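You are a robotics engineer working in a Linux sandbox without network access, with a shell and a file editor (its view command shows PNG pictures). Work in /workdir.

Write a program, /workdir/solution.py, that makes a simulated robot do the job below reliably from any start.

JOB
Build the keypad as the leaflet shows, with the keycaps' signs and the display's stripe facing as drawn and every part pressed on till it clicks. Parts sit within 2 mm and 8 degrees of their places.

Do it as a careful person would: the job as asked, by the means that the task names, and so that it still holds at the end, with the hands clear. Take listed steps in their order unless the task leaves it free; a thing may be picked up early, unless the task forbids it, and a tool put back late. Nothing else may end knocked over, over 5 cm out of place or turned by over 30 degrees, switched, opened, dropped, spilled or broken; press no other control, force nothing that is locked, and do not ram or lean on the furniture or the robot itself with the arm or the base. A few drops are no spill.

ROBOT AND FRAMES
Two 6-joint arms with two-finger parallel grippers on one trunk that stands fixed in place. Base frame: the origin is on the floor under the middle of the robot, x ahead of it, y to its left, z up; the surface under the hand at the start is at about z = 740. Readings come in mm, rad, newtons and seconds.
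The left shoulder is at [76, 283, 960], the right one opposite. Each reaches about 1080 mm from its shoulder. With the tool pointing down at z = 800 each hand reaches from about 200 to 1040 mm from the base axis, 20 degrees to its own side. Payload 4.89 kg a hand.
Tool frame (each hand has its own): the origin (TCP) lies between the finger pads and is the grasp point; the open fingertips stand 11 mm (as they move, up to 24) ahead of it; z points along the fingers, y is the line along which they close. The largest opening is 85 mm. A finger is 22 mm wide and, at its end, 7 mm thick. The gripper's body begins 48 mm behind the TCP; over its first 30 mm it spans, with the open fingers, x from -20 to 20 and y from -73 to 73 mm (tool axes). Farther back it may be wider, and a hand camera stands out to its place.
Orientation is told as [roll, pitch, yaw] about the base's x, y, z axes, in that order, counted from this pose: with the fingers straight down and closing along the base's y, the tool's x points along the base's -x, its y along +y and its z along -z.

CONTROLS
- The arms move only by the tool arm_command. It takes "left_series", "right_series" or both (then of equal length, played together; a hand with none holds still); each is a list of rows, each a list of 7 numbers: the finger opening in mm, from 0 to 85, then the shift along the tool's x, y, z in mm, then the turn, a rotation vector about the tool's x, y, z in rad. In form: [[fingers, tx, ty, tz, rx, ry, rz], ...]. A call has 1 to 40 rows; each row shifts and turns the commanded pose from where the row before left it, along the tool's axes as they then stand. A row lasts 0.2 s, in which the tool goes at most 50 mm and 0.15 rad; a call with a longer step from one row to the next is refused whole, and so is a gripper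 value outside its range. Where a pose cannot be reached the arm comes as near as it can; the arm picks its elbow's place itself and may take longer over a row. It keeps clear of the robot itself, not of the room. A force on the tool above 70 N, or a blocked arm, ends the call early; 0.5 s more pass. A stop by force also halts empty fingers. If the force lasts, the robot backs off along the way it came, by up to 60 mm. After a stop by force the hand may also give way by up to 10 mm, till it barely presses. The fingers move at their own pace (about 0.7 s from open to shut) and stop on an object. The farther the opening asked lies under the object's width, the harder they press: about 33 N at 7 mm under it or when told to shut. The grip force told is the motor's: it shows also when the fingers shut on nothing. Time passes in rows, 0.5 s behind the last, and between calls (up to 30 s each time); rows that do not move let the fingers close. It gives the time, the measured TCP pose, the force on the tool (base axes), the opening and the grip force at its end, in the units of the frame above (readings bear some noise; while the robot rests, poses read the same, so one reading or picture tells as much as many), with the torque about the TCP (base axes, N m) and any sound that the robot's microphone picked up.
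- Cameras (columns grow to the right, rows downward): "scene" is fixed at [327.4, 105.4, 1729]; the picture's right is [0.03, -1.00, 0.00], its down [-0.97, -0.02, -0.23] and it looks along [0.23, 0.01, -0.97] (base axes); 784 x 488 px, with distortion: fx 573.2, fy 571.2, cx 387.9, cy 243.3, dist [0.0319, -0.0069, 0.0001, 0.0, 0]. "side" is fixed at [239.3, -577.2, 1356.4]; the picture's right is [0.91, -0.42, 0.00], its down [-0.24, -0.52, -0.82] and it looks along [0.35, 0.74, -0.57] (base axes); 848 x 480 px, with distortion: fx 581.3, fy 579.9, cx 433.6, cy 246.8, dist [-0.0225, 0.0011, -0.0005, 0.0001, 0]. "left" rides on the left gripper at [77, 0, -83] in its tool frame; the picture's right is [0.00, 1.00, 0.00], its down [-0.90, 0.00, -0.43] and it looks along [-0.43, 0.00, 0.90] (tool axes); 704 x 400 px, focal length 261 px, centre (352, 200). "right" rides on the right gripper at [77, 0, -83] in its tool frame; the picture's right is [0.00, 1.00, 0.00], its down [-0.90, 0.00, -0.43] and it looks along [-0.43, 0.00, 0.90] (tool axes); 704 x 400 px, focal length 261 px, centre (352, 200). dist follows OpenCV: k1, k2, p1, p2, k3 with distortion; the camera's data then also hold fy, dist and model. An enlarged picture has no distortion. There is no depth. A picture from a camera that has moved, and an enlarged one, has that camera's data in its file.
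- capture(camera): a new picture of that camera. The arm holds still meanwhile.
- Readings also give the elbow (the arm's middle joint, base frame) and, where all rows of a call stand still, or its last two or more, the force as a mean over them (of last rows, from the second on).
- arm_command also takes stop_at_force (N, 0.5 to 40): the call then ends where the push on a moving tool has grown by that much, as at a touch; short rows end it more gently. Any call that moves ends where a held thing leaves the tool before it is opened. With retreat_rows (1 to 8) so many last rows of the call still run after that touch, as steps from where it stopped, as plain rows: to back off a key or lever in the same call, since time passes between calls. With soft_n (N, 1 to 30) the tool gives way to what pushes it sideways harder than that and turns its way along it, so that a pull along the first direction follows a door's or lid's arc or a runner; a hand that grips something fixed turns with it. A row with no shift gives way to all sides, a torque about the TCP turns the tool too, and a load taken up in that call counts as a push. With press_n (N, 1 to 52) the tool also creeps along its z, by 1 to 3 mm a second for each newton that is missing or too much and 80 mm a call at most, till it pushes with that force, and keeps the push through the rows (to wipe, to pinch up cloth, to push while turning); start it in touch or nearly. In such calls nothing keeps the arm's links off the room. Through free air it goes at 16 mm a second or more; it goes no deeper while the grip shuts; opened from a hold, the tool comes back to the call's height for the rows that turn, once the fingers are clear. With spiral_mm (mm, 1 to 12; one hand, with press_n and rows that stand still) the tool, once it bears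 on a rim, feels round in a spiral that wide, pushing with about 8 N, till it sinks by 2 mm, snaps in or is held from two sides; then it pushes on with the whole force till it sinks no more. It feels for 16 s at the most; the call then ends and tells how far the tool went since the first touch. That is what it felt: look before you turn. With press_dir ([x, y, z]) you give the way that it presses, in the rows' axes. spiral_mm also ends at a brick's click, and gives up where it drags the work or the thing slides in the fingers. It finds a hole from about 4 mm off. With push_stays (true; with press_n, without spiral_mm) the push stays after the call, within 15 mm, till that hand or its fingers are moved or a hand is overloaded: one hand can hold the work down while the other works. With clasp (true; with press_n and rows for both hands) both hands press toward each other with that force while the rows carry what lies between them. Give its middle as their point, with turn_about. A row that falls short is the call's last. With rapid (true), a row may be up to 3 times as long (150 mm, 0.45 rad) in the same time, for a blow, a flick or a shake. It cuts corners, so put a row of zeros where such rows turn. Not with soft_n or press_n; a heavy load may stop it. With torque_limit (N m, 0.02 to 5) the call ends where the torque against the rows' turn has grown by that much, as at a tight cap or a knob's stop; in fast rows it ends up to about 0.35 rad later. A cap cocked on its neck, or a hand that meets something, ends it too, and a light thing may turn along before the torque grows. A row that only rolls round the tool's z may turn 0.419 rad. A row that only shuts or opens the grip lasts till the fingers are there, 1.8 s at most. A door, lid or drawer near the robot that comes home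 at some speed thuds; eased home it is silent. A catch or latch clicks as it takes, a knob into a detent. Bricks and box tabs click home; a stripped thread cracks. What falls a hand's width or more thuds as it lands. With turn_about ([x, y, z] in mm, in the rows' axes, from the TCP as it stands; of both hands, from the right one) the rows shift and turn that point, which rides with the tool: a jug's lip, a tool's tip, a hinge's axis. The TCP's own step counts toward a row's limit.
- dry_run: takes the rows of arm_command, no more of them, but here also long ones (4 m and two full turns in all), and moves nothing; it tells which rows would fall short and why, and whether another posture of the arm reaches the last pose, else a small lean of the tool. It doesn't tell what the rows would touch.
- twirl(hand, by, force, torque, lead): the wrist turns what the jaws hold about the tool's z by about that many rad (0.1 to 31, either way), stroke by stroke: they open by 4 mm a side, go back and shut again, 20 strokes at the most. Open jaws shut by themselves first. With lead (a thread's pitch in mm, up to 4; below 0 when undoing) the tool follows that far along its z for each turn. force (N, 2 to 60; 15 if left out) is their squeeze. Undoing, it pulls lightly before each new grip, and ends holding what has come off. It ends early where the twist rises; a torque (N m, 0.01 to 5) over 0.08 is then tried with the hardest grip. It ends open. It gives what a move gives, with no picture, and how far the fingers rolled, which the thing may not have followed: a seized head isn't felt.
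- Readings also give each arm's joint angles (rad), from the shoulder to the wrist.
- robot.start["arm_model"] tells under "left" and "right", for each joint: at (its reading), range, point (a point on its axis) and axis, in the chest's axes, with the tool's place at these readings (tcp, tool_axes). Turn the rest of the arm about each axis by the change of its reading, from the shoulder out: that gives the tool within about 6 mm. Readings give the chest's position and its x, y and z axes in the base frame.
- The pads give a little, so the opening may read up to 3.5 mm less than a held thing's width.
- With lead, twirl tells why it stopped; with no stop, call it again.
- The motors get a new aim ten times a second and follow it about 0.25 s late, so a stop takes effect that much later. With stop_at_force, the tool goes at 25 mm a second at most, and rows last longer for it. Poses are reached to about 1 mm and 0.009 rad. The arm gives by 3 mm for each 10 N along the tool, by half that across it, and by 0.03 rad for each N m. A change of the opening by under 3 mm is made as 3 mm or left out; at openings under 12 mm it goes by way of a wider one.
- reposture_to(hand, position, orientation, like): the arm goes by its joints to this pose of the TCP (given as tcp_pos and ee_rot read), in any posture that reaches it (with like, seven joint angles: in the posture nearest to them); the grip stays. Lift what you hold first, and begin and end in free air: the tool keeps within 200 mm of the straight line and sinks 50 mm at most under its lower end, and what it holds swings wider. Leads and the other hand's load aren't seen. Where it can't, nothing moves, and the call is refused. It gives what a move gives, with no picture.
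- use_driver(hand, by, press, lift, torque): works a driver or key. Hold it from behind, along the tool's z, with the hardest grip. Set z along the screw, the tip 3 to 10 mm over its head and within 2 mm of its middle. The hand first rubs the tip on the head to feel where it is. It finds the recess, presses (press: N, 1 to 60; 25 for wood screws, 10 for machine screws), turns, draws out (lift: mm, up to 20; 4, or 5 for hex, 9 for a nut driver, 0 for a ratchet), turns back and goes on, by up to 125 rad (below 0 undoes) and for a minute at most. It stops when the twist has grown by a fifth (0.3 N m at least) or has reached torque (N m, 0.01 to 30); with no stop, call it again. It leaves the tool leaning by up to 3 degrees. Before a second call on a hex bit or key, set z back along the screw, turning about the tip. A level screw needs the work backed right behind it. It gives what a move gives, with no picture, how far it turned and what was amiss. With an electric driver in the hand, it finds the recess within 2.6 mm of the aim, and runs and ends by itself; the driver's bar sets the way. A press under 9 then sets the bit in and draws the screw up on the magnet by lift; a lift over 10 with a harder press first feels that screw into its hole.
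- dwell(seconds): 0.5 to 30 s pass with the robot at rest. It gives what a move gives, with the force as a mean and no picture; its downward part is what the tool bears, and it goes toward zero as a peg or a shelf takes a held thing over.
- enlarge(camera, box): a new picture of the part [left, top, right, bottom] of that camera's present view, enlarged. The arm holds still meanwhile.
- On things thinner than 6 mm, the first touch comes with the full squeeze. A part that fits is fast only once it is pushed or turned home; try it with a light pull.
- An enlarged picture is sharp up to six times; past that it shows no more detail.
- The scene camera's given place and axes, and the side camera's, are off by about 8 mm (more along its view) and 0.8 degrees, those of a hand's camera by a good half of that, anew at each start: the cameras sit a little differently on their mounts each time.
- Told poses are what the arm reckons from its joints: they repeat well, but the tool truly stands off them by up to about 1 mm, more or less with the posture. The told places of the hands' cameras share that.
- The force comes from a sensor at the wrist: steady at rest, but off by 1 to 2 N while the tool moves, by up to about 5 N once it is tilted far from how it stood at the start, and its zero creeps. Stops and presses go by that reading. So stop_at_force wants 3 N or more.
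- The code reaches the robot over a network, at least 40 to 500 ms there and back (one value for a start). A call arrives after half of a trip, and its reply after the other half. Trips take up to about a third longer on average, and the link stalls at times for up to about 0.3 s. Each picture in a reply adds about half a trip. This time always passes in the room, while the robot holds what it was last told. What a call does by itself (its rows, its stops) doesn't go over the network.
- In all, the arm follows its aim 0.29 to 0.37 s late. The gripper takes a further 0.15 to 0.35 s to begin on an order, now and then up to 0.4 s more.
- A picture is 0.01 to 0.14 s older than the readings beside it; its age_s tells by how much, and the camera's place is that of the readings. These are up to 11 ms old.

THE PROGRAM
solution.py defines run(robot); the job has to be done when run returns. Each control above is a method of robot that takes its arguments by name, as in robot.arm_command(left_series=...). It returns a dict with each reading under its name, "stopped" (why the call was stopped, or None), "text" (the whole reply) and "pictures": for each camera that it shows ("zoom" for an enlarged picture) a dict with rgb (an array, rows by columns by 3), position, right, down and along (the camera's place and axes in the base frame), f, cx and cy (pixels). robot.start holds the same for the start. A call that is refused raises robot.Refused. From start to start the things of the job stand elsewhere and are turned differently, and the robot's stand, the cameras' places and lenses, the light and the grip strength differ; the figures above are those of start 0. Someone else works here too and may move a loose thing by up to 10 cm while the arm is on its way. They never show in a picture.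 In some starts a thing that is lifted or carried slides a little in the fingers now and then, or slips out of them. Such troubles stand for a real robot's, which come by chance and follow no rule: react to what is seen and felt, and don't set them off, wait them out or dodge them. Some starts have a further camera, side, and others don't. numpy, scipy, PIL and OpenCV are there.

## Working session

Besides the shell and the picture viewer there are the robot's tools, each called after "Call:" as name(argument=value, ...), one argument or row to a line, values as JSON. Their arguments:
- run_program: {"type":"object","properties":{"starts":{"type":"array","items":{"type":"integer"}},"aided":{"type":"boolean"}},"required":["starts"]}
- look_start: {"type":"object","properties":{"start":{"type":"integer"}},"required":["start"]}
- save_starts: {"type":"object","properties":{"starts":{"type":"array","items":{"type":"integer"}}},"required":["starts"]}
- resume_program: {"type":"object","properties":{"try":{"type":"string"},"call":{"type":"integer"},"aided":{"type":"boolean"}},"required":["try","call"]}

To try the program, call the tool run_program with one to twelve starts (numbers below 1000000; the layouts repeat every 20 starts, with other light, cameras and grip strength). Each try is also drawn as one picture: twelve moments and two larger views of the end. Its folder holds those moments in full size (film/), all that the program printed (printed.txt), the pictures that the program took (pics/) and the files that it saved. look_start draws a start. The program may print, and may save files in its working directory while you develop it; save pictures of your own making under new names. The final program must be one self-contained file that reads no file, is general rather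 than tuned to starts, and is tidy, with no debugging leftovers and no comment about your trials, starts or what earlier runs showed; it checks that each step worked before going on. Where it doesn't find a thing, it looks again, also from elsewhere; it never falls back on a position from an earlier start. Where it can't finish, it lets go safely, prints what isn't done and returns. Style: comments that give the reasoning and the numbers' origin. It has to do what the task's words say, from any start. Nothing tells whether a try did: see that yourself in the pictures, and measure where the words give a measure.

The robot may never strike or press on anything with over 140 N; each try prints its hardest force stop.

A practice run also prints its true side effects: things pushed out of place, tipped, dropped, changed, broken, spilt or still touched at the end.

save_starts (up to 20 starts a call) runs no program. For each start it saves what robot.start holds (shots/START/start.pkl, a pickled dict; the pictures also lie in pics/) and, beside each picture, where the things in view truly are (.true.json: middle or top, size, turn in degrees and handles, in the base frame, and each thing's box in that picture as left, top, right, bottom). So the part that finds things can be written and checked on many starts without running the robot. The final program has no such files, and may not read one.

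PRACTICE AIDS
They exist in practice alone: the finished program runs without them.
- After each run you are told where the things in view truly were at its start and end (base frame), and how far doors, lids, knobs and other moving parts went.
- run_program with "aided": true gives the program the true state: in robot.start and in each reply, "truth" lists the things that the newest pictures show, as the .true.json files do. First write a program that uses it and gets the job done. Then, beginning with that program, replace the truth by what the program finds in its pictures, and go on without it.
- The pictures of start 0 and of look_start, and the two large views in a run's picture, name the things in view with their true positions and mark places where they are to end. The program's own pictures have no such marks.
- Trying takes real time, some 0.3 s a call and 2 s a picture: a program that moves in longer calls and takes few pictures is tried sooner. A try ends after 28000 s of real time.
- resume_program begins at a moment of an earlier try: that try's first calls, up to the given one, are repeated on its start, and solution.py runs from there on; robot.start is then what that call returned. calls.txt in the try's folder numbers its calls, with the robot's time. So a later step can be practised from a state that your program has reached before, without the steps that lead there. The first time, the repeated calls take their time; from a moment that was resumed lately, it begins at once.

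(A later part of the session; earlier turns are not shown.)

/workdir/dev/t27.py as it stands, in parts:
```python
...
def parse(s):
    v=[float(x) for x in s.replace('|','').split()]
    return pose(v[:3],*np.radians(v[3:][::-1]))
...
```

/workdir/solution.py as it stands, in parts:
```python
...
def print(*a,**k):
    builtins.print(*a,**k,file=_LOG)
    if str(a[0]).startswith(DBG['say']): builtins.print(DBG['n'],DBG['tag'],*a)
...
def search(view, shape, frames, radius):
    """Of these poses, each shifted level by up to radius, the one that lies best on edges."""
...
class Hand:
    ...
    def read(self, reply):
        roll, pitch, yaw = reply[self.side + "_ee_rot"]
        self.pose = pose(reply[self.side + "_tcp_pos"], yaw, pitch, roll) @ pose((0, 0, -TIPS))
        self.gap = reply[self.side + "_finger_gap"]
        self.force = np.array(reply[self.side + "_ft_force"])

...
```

View /workdir/view/g.png

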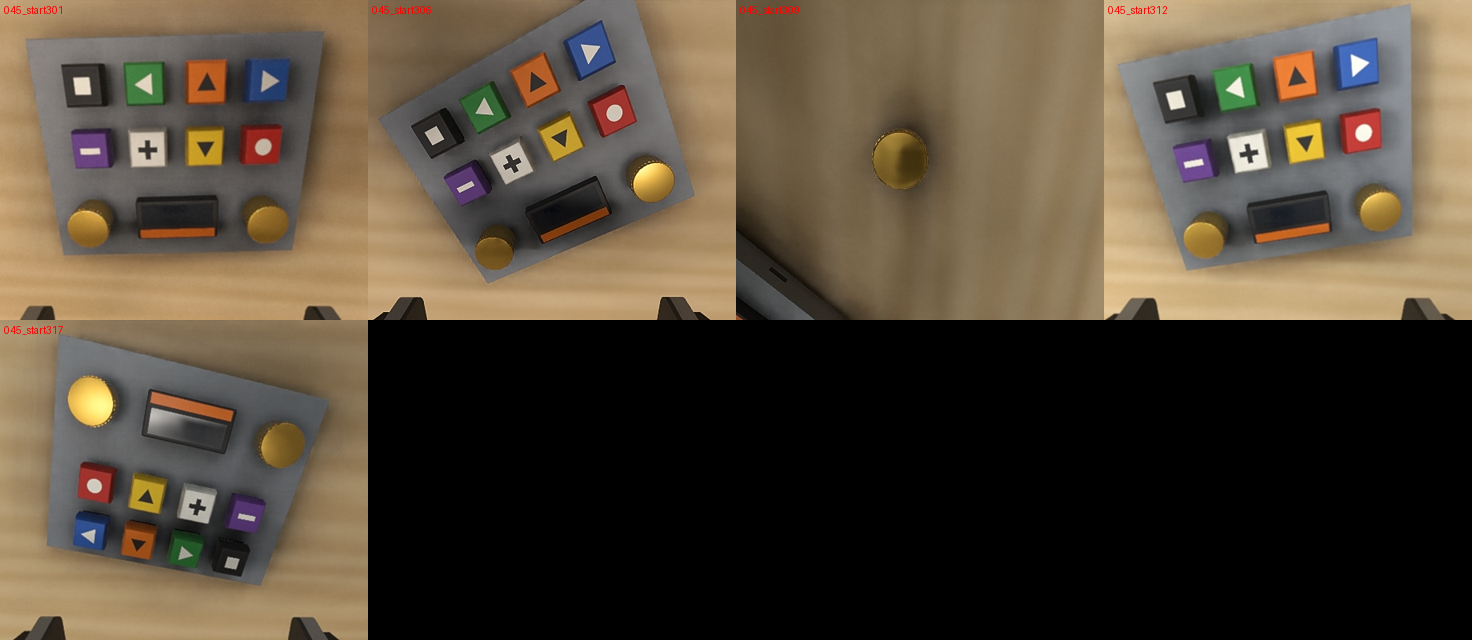

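```bash
cd /workdir && cat mk.sh && ./mk.sh final && md5sum solution.py final_041.py && wc -l solution.py && grep -n "DBG\|dbg" solution.py | head; awk 'length>110{print FILENAME": "FNR}' solution.py; python3 -m pyflakes solution.py 2>&1 | head; diff <(cat final_041.py) solution.py
```

```text
#!/bin/bash
cd /workdir
if [ "$1" = final ]; then cat src/a_geometry.py src/b_vision.py src/b2_stray.py src/c_hand.py src/d_job.py | grep -v '#DBG' > solution.py
else cat src/a_geometry.py src/dbg.py src/b_vision.py src/b2_stray.py src/c_hand.py src/d_job.py $1 > solution.py; fi
python3 -c "import solution"
d43538b0e5af81c086e0915e57bb7aaa  solution.py
4525f450d6a32ca32a6b7039d5e61a89  final_041.py
1670 solution.py
python3.13: No module named pyflakes
641c641
< def find_pose(kind, views, around, near, dice):
---
> def find_pose(kind, views, around, near, dice, seats=()):
645a646
>     The seats, poses in the part's own place, are tried too: only there may it reach into things.
651c652
<     def score(frames):
---
>     def score(frames, seated=False):
653c654,655
<         mm2 = likeness(skin, sights, frames) - 6 * skin.area * np.clip((sunk - 1) / 8, 0, 0.5).sum(1)
---
>         overlap = 0 if seated else 6 * skin.area * np.clip((sunk - 1) / 8, 0, 0.5).sum(1)
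>         mm2 = likeness(skin, sights, frames) - overlap
662c664,668
<     results = []
---
>     def laid(frame, seated=False):
>         frame, share = fit(views, kind.shape, frame, (1.5, 1.5, 1.5, 0.15, 0.15, 0.15), 1.6)
>         return frame, score(frame[None], seated)[0], share
> 
>     results = [laid(frame, seated=True) for frame in seats]
672,674c678
<         for frame in frames:
<             frame, share = fit(views, kind.shape, frame, (1.5, 1.5, 1.5, 0.15, 0.15, 0.15), 1.6)
<             results.append((frame, score(frame[None])[0], share))
---
>         results += [laid(frame) for frame in frames]
685c689
< def identify(kind, rivals, views, around, near, dice):
---
> def identify(kind, rivals, views, around, near, dice, seats):
690c694
<     frame, colour, share = find_pose(kind, views, around, near, dice)
---
>     frame, colour, share = find_pose(kind, views, around, near, dice, seats)
1076c1080,1081
<         self.loose = [each for each in listed if self.case_clearance(each.at) > 0]
---
>         # No part's middle gets within 7 mm of the case, but a shaded wall can look like one.
>         self.loose = [each for each in listed if self.case_clearance(each.at) > 5]
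1097,1103c1102,1111
<     def measure_case(self, view, guess, doubt=LEVEL):
<         """The case's pose if enough of its edges fit near the guess, else None."""
<         covered = view.hidden.copy()
<         for step in self.done:
<             view.hide(step.kind.body(guess @ step.seat))
<         frame, share = fit([view], CASE, guess, doubt, 2.5)
<         pieces = len(outline(view, CASE, frame)[0])
---
>     def measure_case(self, view, guesses, doubt=LEVEL):
>         """The case's pose near the guess where its edges fit best, or None if too few of them fit."""
>         best, least, covered = None, 0.7, view.hidden
>         for guess in guesses:
>             view.hidden = covered.copy()
>             for step in self.done:
>                 view.hide(step.kind.body(guess @ step.seat))
>             frame, share = fit([view], CASE, guess, doubt, 2.5)
>             if share > least and len(outline(view, CASE, frame)[0]) > 25:  # 25 pieces: about one side
>                 best, least = frame, share
1105c1113
<         return frame if share > 0.7 and pieces > 25 else None  # 25 pieces: about one side
---
>         return best
1116,1117c1124,1126
<         if view.hand.calibrated:
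<             return self.measure_case(view, guess)
---
>         if view.hand.calibrated:  # the search goes in steps of 4 to 6 mm, more than a fit reaches
>             aside = itertools.product((0, -3.5, 3.5), repeat=2)
>             return self.measure_case(view, [shifted(guess, x, y) for x, y in aside])
1120c1129
<         return self.measure_case(view, guess, (5, 5, 10, 0.03, 0.03, 0.1))
---
>         return self.measure_case(view, [guess], (5, 5, 10, 0.03, 0.03, 0.1))
1124a1134,1140
>     def follow_case(self, view):
>         """Bring the case's pose up to date. False if the view doesn't show it about where it was."""
>         frame = self.measure_case(view, [self.case])
>         if frame is not None:
>             self.keep_case(view.hand, frame)
>         return frame is not None
> 
1191c1207
<         frame = self.measure_case(hand.look(self.case[:3, 3], 1.4), self.case)
---
>         frame = self.measure_case(hand.look(self.case[:3, 3], 1.4), [self.case])
1266,1268c1282,1283
<         def order(sighting):
<             at = sighting.at
<             return at[0] < TABLE_EDGE, self.hand_for(at) is not self.active, apart(at, self.case[:2, 3])
---
>         def misses(at):
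>             return sum(apart(at, place) < 10 for place in failed)
1270,1271c1285,1290
<         tried = self.case[:2, 3]
<         for _ in range(3):
---
>         def order(at):
>             return (misses(at) + 1.5 * (at[0] < TABLE_EDGE), self.hand_for(at) is not self.active,
>                     apart(at, self.case[:2, 3]))
> 
>         near, failed = self.case[:2, 3], []
>         for _ in range(5):
1274,1275c1293,1294
<             sighting = min(self.listed(step.kind), key=order, default=None)
<             if sighting is None:
---
>             near = min((sighting.at for sighting in self.listed(step.kind)), key=order, default=near)
>             if not self.listed(step.kind) or misses(near) > 1:
1277,1278c1296,1297
<             hand = self.use(self.hand_for(sighting.at))
<             held = self.take(hand, step, sighting.at)
---
>             hand = self.use(self.hand_for(near))
>             held = self.take(hand, step, near)
1281,1285c1300,1302
<             again, tried = apart(tried, sighting.at) < 10, sighting.at
<             if again:
<                 break
<             self.note(self.look_down(hand, sighting.at))  # someone may have moved it
<         raise Astray(tried, hemmed_in=True)
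---
>             failed.append(near)
>             self.note(self.look_down(hand, near))  # someone may have moved it
>         raise Astray(near, hemmed_in=True)
1367c1384
<     def examine(self, kind, near):
---
>     def examine(self, step, near):
1378,1380c1395,1396
<             case = self.measure_case(views[-1], self.case) if self.case_clearance(near) < 30 else None
<             if case is not None:
<                 self.keep_case(hand, case)
---
>             if self.case_clearance(near) < 30:
>                 self.follow_case(views[-1])
1382c1398
<         ruled_out = {kind, *(step.kind for step in self.done)}
---
>         ruled_out = {each.kind for each in (step, *self.done)}
1384c1400,1403
<         return identify(kind, rivals, views, around, near, self.dice)
---
>         seat = self.case @ step.seat
>         seats = [seat @ pose((0, 0, z), turn) for z in (0, 2.5) for turn in full_circle(QUARTER)
>                  if apart(near, seat[:3, 3]) < step.kind.radius + 5]  # home, or waiting to be pressed
>         return identify(step.kind, rivals, views, around, near, self.dice, seats)
1386c1405
<     def locate(self, kind, near):
---
>     def locate(self, step, near):
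1393,1394c1412,1413
<         for spot in self.hunt(kind, near):
<             frame, colour, share = self.examine(kind, spot)
---
>         for spot in self.hunt(step.kind, near):
>             frame, colour, share = self.examine(step, spot)
1462c1481
<         frame = self.locate(kind, astray.near)
---
>         frame = self.locate(step, astray.near)
1519,1521c1538
<             case = self.measure_case(view_of_case(1.4), self.case)
<             if case is not None and arrived:
<                 self.keep_case(hand, case)
---
>             if arrived and self.follow_case(view_of_case(1.4)):
1603a1621
>                 self.follow_case(view)
```

```bash
cd /workdir && cp solution.py final_046.py && python3 - <<'E'
import ast,re
src=open('solution.py').read()
t=ast.parse(src)
names=[]
for n in ast.walk(t):
    if isinstance(n,(ast.FunctionDef,ast.ClassDef)): names.append(n.name)
for n in t.body:
    if isinstance(n,ast.Assign):
        for x in n.targets:
            for y in ast.walk(x):
                if isinstance(y,ast.Name): names.append(y.id)
    if isinstance(n,(ast.Import,ast.ImportFrom)):
        for a in n.names: names.append((a.asname or a.name).split('.')[0])
for k in sorted(set(names)):
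    if len(re.findall(r'\b'+re.escape(k)+r'\b',src))<2: print('unused',k)
for n in ast.walk(t):
    if isinstance(n,ast.FunctionDef):
        st={x.id for x in ast.walk(n) if isinstance(x,ast.Name) and isinstance(x.ctx,ast.Store)}
        ld={x.id for x in ast.walk(n) if isinstance(x,ast.Name) and isinstance(x.ctx,ast.Load)}
        args={a.arg for a in n.args.args}
        for k in (st|args)-ld-{'_','self'}: print(n.name,'unused local',k)
print([l for l in src.splitlines() if re.search(r'open\(|pickle|truth|\.json|imwrite|savez|start \d|trial|earlier run',l)])
E
sed -n 1,420p solution.py
```

```text
unused run
['        trial = nudged(start, change)', '        return np.concatenate([each.misses(trial) for each in edges] + [values / doubt[free]])', '            values = least_squares(lambda trial: np.concatenate(misses(trial)), values, x_scale="jac",']
"""Build the keypad of the leaflet: eight switches, the display, eight keycaps, two knobs.

The hand cameras do all the seeing, each calibrated on the case first. Parts are told apart by
colour from high up, and measured close up by laying a model's outline on the picture's edges.
Over its place a part is measured again in the fingers, as is the case; then it is set in and
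pressed until it clicks. A part that slips out is searched for, picked up however it lies, and
stood on the table to be taken anew.

Units are mm, rad and N. A pose is a 4 x 4 matrix. A part's origin is the middle of its
underside. The case's is the middle of its plate, with x toward the leaflet's right and y toward
the display.
"""
import itertools
import math
from dataclasses import dataclass

import cv2
import numpy as np
from numpy.linalg import inv as inverse
from numpy.linalg import norm
from scipy.ndimage import gaussian_filter1d, map_coordinates
from scipy.optimize import least_squares
from scipy.spatial import ConvexHull
from scipy.spatial.transform import Rotation
from scipy.stats import siegelslopes

QUARTER = math.pi / 2
TABLE_Z = 740.0  # as told; each hand then feels the true height of the case's plate
TABLE_EDGE = 310  # nearer to the robot than this, what shows may be the floor or the robot's foot


# ---------------------------------------------------------------- poses

def pose(at=(0, 0, 0), yaw=0.0, pitch=0.0, roll=0.0):
    result = np.eye(4)
    result[:3, :3] = Rotation.from_euler("xyz", (roll, pitch, yaw)).as_matrix()
    result[:3, 3] = at
    return result


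def shifted(frame, x=0.0, y=0.0, z=0.0):
    """The pose moved along the base's axes."""
    return pose((x, y, z)) @ frame


def nudged(frame, change):
    """The pose moved along and turned about its own axes: change is (shift, rotation vector)."""
    step = np.eye(4)
    step[:3, :3] = cv2.Rodrigues(np.asarray(change[3:], float))[0]
    step[:3, 3] = change[:3]
    return frame @ step


def apply(frame, points):
    return np.asarray(points, float) @ frame[:3, :3].T + frame[:3, 3]


def yaw_of(frame):
    return math.atan2(frame[1, 0], frame[0, 0])


def turn_of(frame):
    return Rotation.from_matrix(frame[:3, :3]).as_rotvec()


def wrap(angle, period=2 * math.pi):
    return (angle + period / 2) % period - period / 2


def full_circle(step):
    return np.arange(round(2 * math.pi / step)) * step


def apart(a, b):
    """Distance as seen from above."""
    return math.hypot(a[0] - b[0], a[1] - b[1])


# ---------------------------------------------------------------- the things of the job
# Sizes are from calibrated close-ups of the parts, good to about 0.2 mm.

def level(corners, z):
    return np.c_[np.asarray(corners, float), np.full(len(corners), z)]


def rectangle(width, depth, z=0, middle=(0, 0)):
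    return level(np.array([[-1, -1], [1, -1], [1, 1], [-1, 1]]) * (width / 2, depth / 2) + middle, z)


def circle(diameter, z=0, corners=24):
    angles = full_circle(2 * math.pi / corners)
    return level(np.c_[np.cos(angles), np.sin(angles)] * diameter / 2, z)


def drum(diameter, height, corners=24):
    return np.vstack([circle(diameter, z, corners) for z in (0, height)])


def block(*storeys):
    """A convex solid from (width, depth, z) storeys, its upright edges rounded off by 0.3 mm."""
    return np.vstack([rectangle(w - dw, d - dd, z) for w, d, z in storeys for dw, dd in ((0.6, 0), (0, 0.6))])


def facing(polygon):
    """1 if a level polygon runs anticlockwise as seen from above, else -1."""
    return np.sign(cv2.contourArea(polygon[:, :2].astype("f4"), True))


@dataclass
class Shape:
    solids: list  # convex solids, topmost first: their outlines show
    marks: list  # level polygons, anticlockwise as seen from where they show
    paints: tuple = ()  # of the solids, then of the marks
    piece: float = 2.0  # edges are measured in pieces this long
    slack: float = 0.25  # a piece fits if it lies this near an edge in the picture


@dataclass(eq=False)
class Kind:
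    name: str
    shape: Shape
    colours: dict  # mm^2 of each colour that the part shows from high up
    period: float  # it looks the same after this turn (0: after any turn)
    grip_turn: float  # the fingers can take it again after this turn
    width: float  # between the faces that are gripped
    opening: float  # of the fingers on the way down: 5 mm to spare on each side
    tip_z: float  # height of the fingertips on the part
    radius: float
    height: float
    zoom: float = 5.0  # of a close-up that holds it whole

    def body(self, frame):
        return apply(frame, np.vstack(self.shape.solids))

    def middle(self, frame):
        return apply(frame, (0, 0, self.height / 2))


def keycap(colour, sign, ink, period, colours):
    # With the tips 5.5 mm up the cap, the fingers' thick backs (from 6.5 mm above the tips)
    # pass over the neighbouring caps, while the upright skirt is still held.
    solid = block((17.9, 17.9, 0), (17.9, 17.9, 6.9), (15.7, 15.7, 9.9))
    socket = rectangle(6.4, 6.4, 0.8)[::-1]
    shape = Shape([solid], [level(np.array(sign)[:, :2], 10.4), socket], (colour, ink, colour))
    return Kind(colour + " keycap", shape, colours, period, grip_turn=QUARTER, width=17.5, opening=28,
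                tip_z=5.5, radius=12.7, height=10.4)


ARROW = [(4.2, 0), (-3.1, 4.2), (-3.1, -4.2)]  # points along the cap's x
CROSS = [(x * c - y * s, x * s + y * c) for c, s in ((1, 0), (0, 1), (-1, 0), (0, -1))
         for x, y in ((4.5, -1.3), (4.5, 1.3), (1.3, 1.3))]
RED = keycap("red", circle(7.5, 0, 14), "white", QUARTER, dict(red=250, white=25))
YELLOW = keycap("yellow", ARROW, "black", 4 * QUARTER, dict(gold=380, sign=30))
WHITE = keycap("white", CROSS, "black", QUARTER, dict(white=300, sign=30))
PURPLE = keycap("purple", rectangle(9.1, 2.7), "white", 2 * QUARTER, dict(purple=260, white=40))
BLUE = keycap("blue", ARROW, "white", 4 * QUARTER, dict(blue=260, white=110))
ORANGE = keycap("orange", ARROW, "black", 4 * QUARTER, dict(orange=340, sign=30))
GREEN = keycap("green", ARROW, "white", 4 * QUARTER, dict(green=280, white=20))
BLACK = keycap("black", rectangle(6.8, 6.8), "white", QUARTER, dict(dark=230, white=60))

# The fingers hold a switch's housing with their tips 4.5 to 6.8 mm up: lower they meet the
# flange, higher they ride up the taper.
SWITCH = Kind("switch",
              Shape([block((5.95, 5.95, 11.1), (5.95, 5.95, 13.9), (4.7, 4.7, 15)),
                     block((14.5, 14.5, 6.1), (14.5, 14.5, 8.9), (11.6, 11.6, 11.1)),
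                     block((15.5, 15.5, 5), (15.5, 15.5, 6.1)),
                     block((11.5, 11.5, 0), (13.5, 13.5, 1.5), (13.5, 13.5, 5))],
                    [], ("red", "white", "black", "black")),
              dict(white=135, red=22, dark=5), period=QUARTER, grip_turn=QUARTER, width=14.8, opening=25,
              tip_z=5.6, radius=11.0, height=15.0)
DISPLAY = Kind("display",
               Shape([block((43.9, 21.8, 5), (43.9, 21.8, 12.9)),
                      block((38, 16, 0), (40, 18, 1.4), (40, 18, 5))],
                     [rectangle(40.4, 4.9, 13.8, (0, 7.5))], ("black", "black", "orange"), piece=3.0),
               dict(dark=600, orange=280), period=4 * QUARTER, grip_turn=2 * QUARTER, width=21.9, opening=32,
               tip_z=7.0, radius=24.6, height=13.8, zoom=3.5)
KNOB = Kind("knob", Shape([drum(21.4, 16)], [circle(6.4, 0, 10)[::-1]], ("brass", "brass"), piece=3.0),
            dict(gold=420), period=0.0, grip_turn=QUARTER / 3, width=21.2, opening=32,
            tip_z=7.0, radius=10.8, height=16.0)
KINDS = (SWITCH, DISPLAY, KNOB, RED, YELLOW, WHITE, PURPLE, BLUE, ORANGE, GREEN, BLACK)

CASE_SIZE = (136.2, 112.1)
CASE_HEIGHT = 19.6
KEYS = [(x, y) for y in (-8, -36) for x in (-40.5, -13.5, 13.5, 40.5)]  # back row first
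SLOT = (0, 31)
SHAFTS = [(-46, 31), (46, 31)]
HOLES = [rectangle(40.4, 18.4, 0, SLOT)] + [rectangle(14.2, 14.2, 0, key) for key in KEYS]
# The arm's 1 mm of error in height changes so large a thing's size in the picture by 0.5 mm a side.
CASE = Shape([], [rectangle(*CASE_SIZE)] + HOLES, piece=5.0, slack=0.5)

# The leaflet is an A3 sheet that leans back by 21 degrees on a stand. These are points all over
# it, with 5 mm to spare at each end, from the middle of its foot.
LEAFLET = np.array([(x, y, z) for x, z in (*np.linspace((0, 0), (106, 277), 16), (200, 0))
                    for y in np.linspace(-215, 215, 23)])


# ---------------------------------------------------------------- measuring in a picture

class View:
    """A picture of a hand camera, with the pose of the hand that took it."""

    def __init__(self, picture, hand):
        self.rgb = picture["rgb"]
        self.lab = cv2.cvtColor(self.rgb.astype("f4") / 255, cv2.COLOR_RGB2Lab)
        self.size = np.array(self.rgb.shape[1::-1])
        self.f = picture["f"]
        self.centre = np.array([picture["cx"], picture["cy"]]) - 0.5  # to pixel middles
        self.hand, self.hand_pose = hand, hand.pose.copy()
        self.hidden = np.zeros(self.rgb.shape[:2], "u1")
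        for finger in hand.fingers():
            self.hide(apply(self.hand_pose, finger))

    @property
    def camera(self):
        return self.hand_pose @ self.hand.mount

    def project(self, points):
        camera = self.camera
        local = (points - camera[:3, 3]) @ camera[:3, :3]
        return local[..., :2] / np.maximum(local[..., 2:], 1) * self.f + self.centre

    def on_level(self, pixels, z):
        """Where the rays through these pixels meet the height z."""
        camera = self.camera
        flat = (np.asarray(pixels, float) - self.centre) / self.f
        rays = flat @ camera[:3, :2].T + camera[:3, 2]
        return camera[:3, 3] + rays * (z - camera[2, 3]) / rays[..., 2:]

    def scale(self, point=None):
        """Pixels per mm at this point, or on the table in the picture's middle."""
        camera = self.camera
        point = self.on_level(self.size / 2, TABLE_Z) if point is None else point
        return self.f / max((point - camera[:3, 3]) @ camera[:3, 2], 1)

    def silhouette(self, solid):
        """The outline (pixels) round those of a convex solid's points that are before the camera."""
        ahead = solid[apply(inverse(self.camera), solid)[:, 2] > 30]
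        pixels = self.project(ahead) if len(ahead) else [(-9, -9)]
        return cv2.convexHull(np.clip(pixels, -9000, 9000).astype("i4"))

    def hide(self, solid):
        """Take no edge from what this convex solid covers, nor from just beside it."""
        hull = self.silhouette(solid)
        cv2.fillConvexPoly(self.hidden, hull, 1)
        cv2.polylines(self.hidden, [hull], True, 1, 7)

    def contains(self, pixels):
        return ((pixels > 6) & (pixels < self.size - 7)).all(-1)

    def shows(self, pixels):
        x, y = np.clip(pixels, 0, self.size - 1).astype(int).T
        return self.contains(pixels) & (self.hidden[y, x] == 0)


class Overhead(View):
    """A view redrawn as from straight above, 2 mm a pixel: true for all at the middle's height."""

    camera = None

    def __init__(self, view, middle, radius):
        self.camera, self.f = pose(middle + (0, 0, 1000), roll=math.pi), 500
        self.size = np.array([round(radius)] * 2)
        self.centre = self.size / 2
        pixels = view.project(self.on_level(np.indices(self.size)[::-1].transpose(1, 2, 0), middle[2]))
        smooth = cv2.GaussianBlur(view.lab, (0, 0), 0.7 * view.scale(middle))
        self.lab = cv2.remap(smooth, pixels.astype("f4"), None, cv2.INTER_LINEAR,
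                             borderMode=cv2.BORDER_REPLICATE)
        self.hidden = (~view.shows(pixels.reshape(-1, 2))).reshape(self.size).astype("u1")


def outline(view, shape, frame, covered_too=False):
    """The two ends (in the shape's frame) of each short piece of edge that the view shows."""
    starts, ends, hulls = [], [], []
    eye = apply(inverse(frame), view.camera[:3, 3])
    for index, corners in enumerate(shape.solids[::1 if eye[2] > 0 else -1] + shape.marks):
        solid = index < len(shape.solids)
        if solid:
            pixels = view.project(apply(frame, corners)).astype("f4")
            order = cv2.convexHull(pixels, returnPoints=False)[:, 0]
            corners = corners[order]
        elif facing(corners) * (eye - corners[0])[2] < 0.2 * norm(eye):  # seen edge on, or from behind
            continue
        sides = np.roll(corners, -1, 0) - corners
        lengths = norm(sides, axis=1)
        counts = np.where(lengths < 0.9, 0, np.maximum(1, np.rint(lengths / shape.piece))).astype(int)
        side = np.repeat(np.arange(len(corners)), counts)
        step = sides[side] / counts[side, None]
        middle = corners[side] + step * (np.concatenate([np.arange(n) for n in counts]) + 0.5)[:, None]
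        spots = view.project(apply(frame, middle))
        seen = view.contains(spots) if covered_too else view.shows(spots)
        if solid:
            for nearer in hulls:
                seen &= [cv2.pointPolygonTest(nearer, spot, True) < -2 for spot in spots.tolist()]
            hulls.append(pixels[order])
        starts.append((middle - 0.4 * step)[seen])
        ends.append((middle + 0.4 * step)[seen])
    return np.vstack(starts), np.vstack(ends)


def search(view, shape, frames, radius):
    """Of these poses, each shifted level by up to radius, the one that lies best on edges."""
    scale = view.scale(frames[0][:3, 3])
    stride = max(1, round(radius * scale / 45))  # keeps the shifts to about 90 x 90
    steps = math.ceil(radius * scale / stride)
    smooth = cv2.GaussianBlur(view.lab, (0, 0), max(1.2, stride, 0.25 * scale))
    dx, dy = (cv2.Sobel(smooth, cv2.CV_32F, *order) for order in ((1, 0), (0, 1)))
    pad = steps * stride
    strength = []
    for angle in np.arange(8) * math.pi / 8:
        # The root keeps a few strong edges from outvoting many weak ones.
        across = np.sqrt(norm(dx * math.cos(angle) + dy * math.sin(angle), axis=2))
        strength.append(np.pad(across * (view.hidden == 0), pad))
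    best, best_score = frames[0], 0
    for frame in frames:
        a, b = (view.project(apply(frame, end)) for end in outline(view, shape, frame, True))
        ways = np.rint((np.arctan2(*(b - a).T[::-1]) + QUARTER) / (math.pi / 8)).astype(int) % 8
        score = np.zeros((2 * steps + 1,) * 2, "f4")
        for way, (x, y) in zip(ways, np.rint((a + b) / 2).astype(int)):
            score += strength[way][y:y + 2 * pad + 1:stride, x:x + 2 * pad + 1:stride]
        score /= len(a) + 5
        if score.max() > best_score:
            row, column = np.unravel_index(score.argmax(), score.shape)
            pixel = view.project(frame[:3, 3]) + np.array([column, row]) * stride - pad
            best, best_score = frame.copy(), score.max()
            best[:3, 3] = view.on_level(pixel, frame[2, 3])
    return best


class Edges:
    """For each piece of a shape's outline, the colour edge within reach (pixels) of it in one view."""

    def __init__(self, view, shape, frame, reach):
        starts, ends = outline(view, shape, frame)
        self.view, self.expected = view, len(starts)
        self.points, self.pixels, self.normals = np.zeros((0, 3)), np.zeros((0, 2)), np.zeros((0, 2))
        if not self.expected:
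            return
        a, b = view.project(apply(frame, starts)), view.project(apply(frame, ends))
        normals = (b - a)[:, ::-1] * (1, -1) / norm(b - a, axis=1, keepdims=True)
        offsets = np.arange(-reach - 3, reach + 3.01, 0.5)
        along = a[:, None] + (b - a)[:, None] * np.linspace(0, 1, 5)[:, None]
        samples = along[:, :, None] + normals[:, None, None] * offsets[:, None]
        profiles = cv2.remap(view.lab, samples.reshape(-1, len(offsets), 2).astype("f4"), None,
                             cv2.INTER_LINEAR, borderMode=cv2.BORDER_REPLICATE)
        profiles = profiles.reshape(len(a), 5, -1, 3).mean(1)
        slope = 2 * norm(gaussian_filter1d(profiles, 2, axis=1, order=1), axis=2)
        peaks = (slope >= np.roll(slope, 1, 1)) & (slope >= np.roll(slope, -1, 1)) & (abs(offsets) <= reach)
        nearness = np.exp(-0.5 * (offsets / (0.8 * reach)) ** 2)
        rows, peak = np.arange(len(a)), np.maximum((slope * peaks * nearness).argmax(1), 1)
        before, top, after = (slope[rows, peak + k] for k in (-1, 0, 1))  # a parabola gives the fraction
        offset = offsets[peak] + 0.25 * (before - after) / np.minimum(before - 2 * top + after, -1e-6)
        found = peaks[rows, peak] & (top > 1.2)  # Lab units per pixel; grain and wood stay under it
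        self.points = ((starts + ends) / 2)[found]
        self.pixels = ((a + b) / 2 + normals * offset[:, None])[found]
        self.normals = normals[found]

    def misses(self, frame):
        """How far (pixels) the outline at this pose lies from the edges."""
        return ((self.view.project(apply(frame, self.points)) - self.pixels) * self.normals).sum(1)


def fit(views, shape, frame, doubt, reach=1.2):
    """Refine a pose on the edges within reach (mm); also give the share of outline that fits.

    doubt says how far the pose may be off along and about its own axes; 0 holds that fixed.
    """
    doubt = np.asarray(doubt, float)
    free = doubt > 0
    start, change = frame, np.zeros(6)

    def errors(values):
        change[free] = values
        trial = nudged(start, change)
        return np.concatenate([each.misses(trial) for each in edges] + [values / doubt[free]])

    for narrowing in (1, 0.6, 0.35, 0.25):
        edges = [Edges(view, shape, frame, max(2.0, narrowing * reach * view.scale(frame[:3, 3])))
                 for view in views]
        change[free] = least_squares(errors, change[free], loss="cauchy", f_scale=1.5 * narrowing + 0.3,
                                     x_scale=doubt[free], max_nfev=20).x
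        frame = nudged(start, change)
    good = sum((abs(each.misses(frame)) < max(1.0, shape.slack * each.view.scale(frame[:3, 3]))).sum()
               for each in edges)
    return frame, good / max(sum(each.expected for each in edges), 12)


# ---------------------------------------------------------------- telling parts by colour

WOOD = np.array([0.16, 0.32, 5.0], "f4")  # the table's tint in plain light


def tints(view):
    """log(red / green), log(green / blue) and log brightness, less those of the wood around.

    That takes out the camera's cast and the light's fall-off.
    """
    log = np.log(cv2.GaussianBlur(view.rgb.astype("f4"), (0, 0), 0.8) + 4)
    tint = np.dstack([log[..., 0] - log[..., 1], log[..., 1] - log[..., 2], log.mean(2)])
    woody = (abs(tint - WOOD) < (0.14, 0.16, 1.2)).all(2)
    usual = np.median(tint[woody], 0) if woody.sum() > 500 else WOOD
    wood = (norm((tint - usual)[..., :2], axis=2) < 0.1) & (tint[..., 2] > usual[2] - 0.7)

    def spread(image):
        small = cv2.resize(image.astype("f4"), None, fx=1 / 8, fy=1 / 8, interpolation=cv2.INTER_AREA)
        return cv2.GaussianBlur(small, (0, 0), 4)

    local = (spread(tint * wood[..., None]) + 0.002 * usual) / (spread(wood)[..., None] + 0.002)
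    return tint - cv2.resize(local, tuple(view.size))


def colour_masks(tint):
    """Limits halfway between the parts' tints. Gold covers yellow and brass, also in glare."""
    a, b, light = tint.transpose(2, 0, 1)
    glare = (light > 0.15) & (a < -0.08) & (b > -0.08)
    return dict(red=(a > 0.4) & (b < 0.15 * a),
                orange=(a > 0.27) & (b > 0.2 * a) & (a > 0.4 * b),
                gold=((b > 0.22) & (a > -0.3) & (a < 0.4 * b)) | glare,
                green=(a < -0.4) & (b > 0),
                blue=(b < -0.55) & (a < -0.22),
                purple=(b < -0.55) & (a > 0.03),
```

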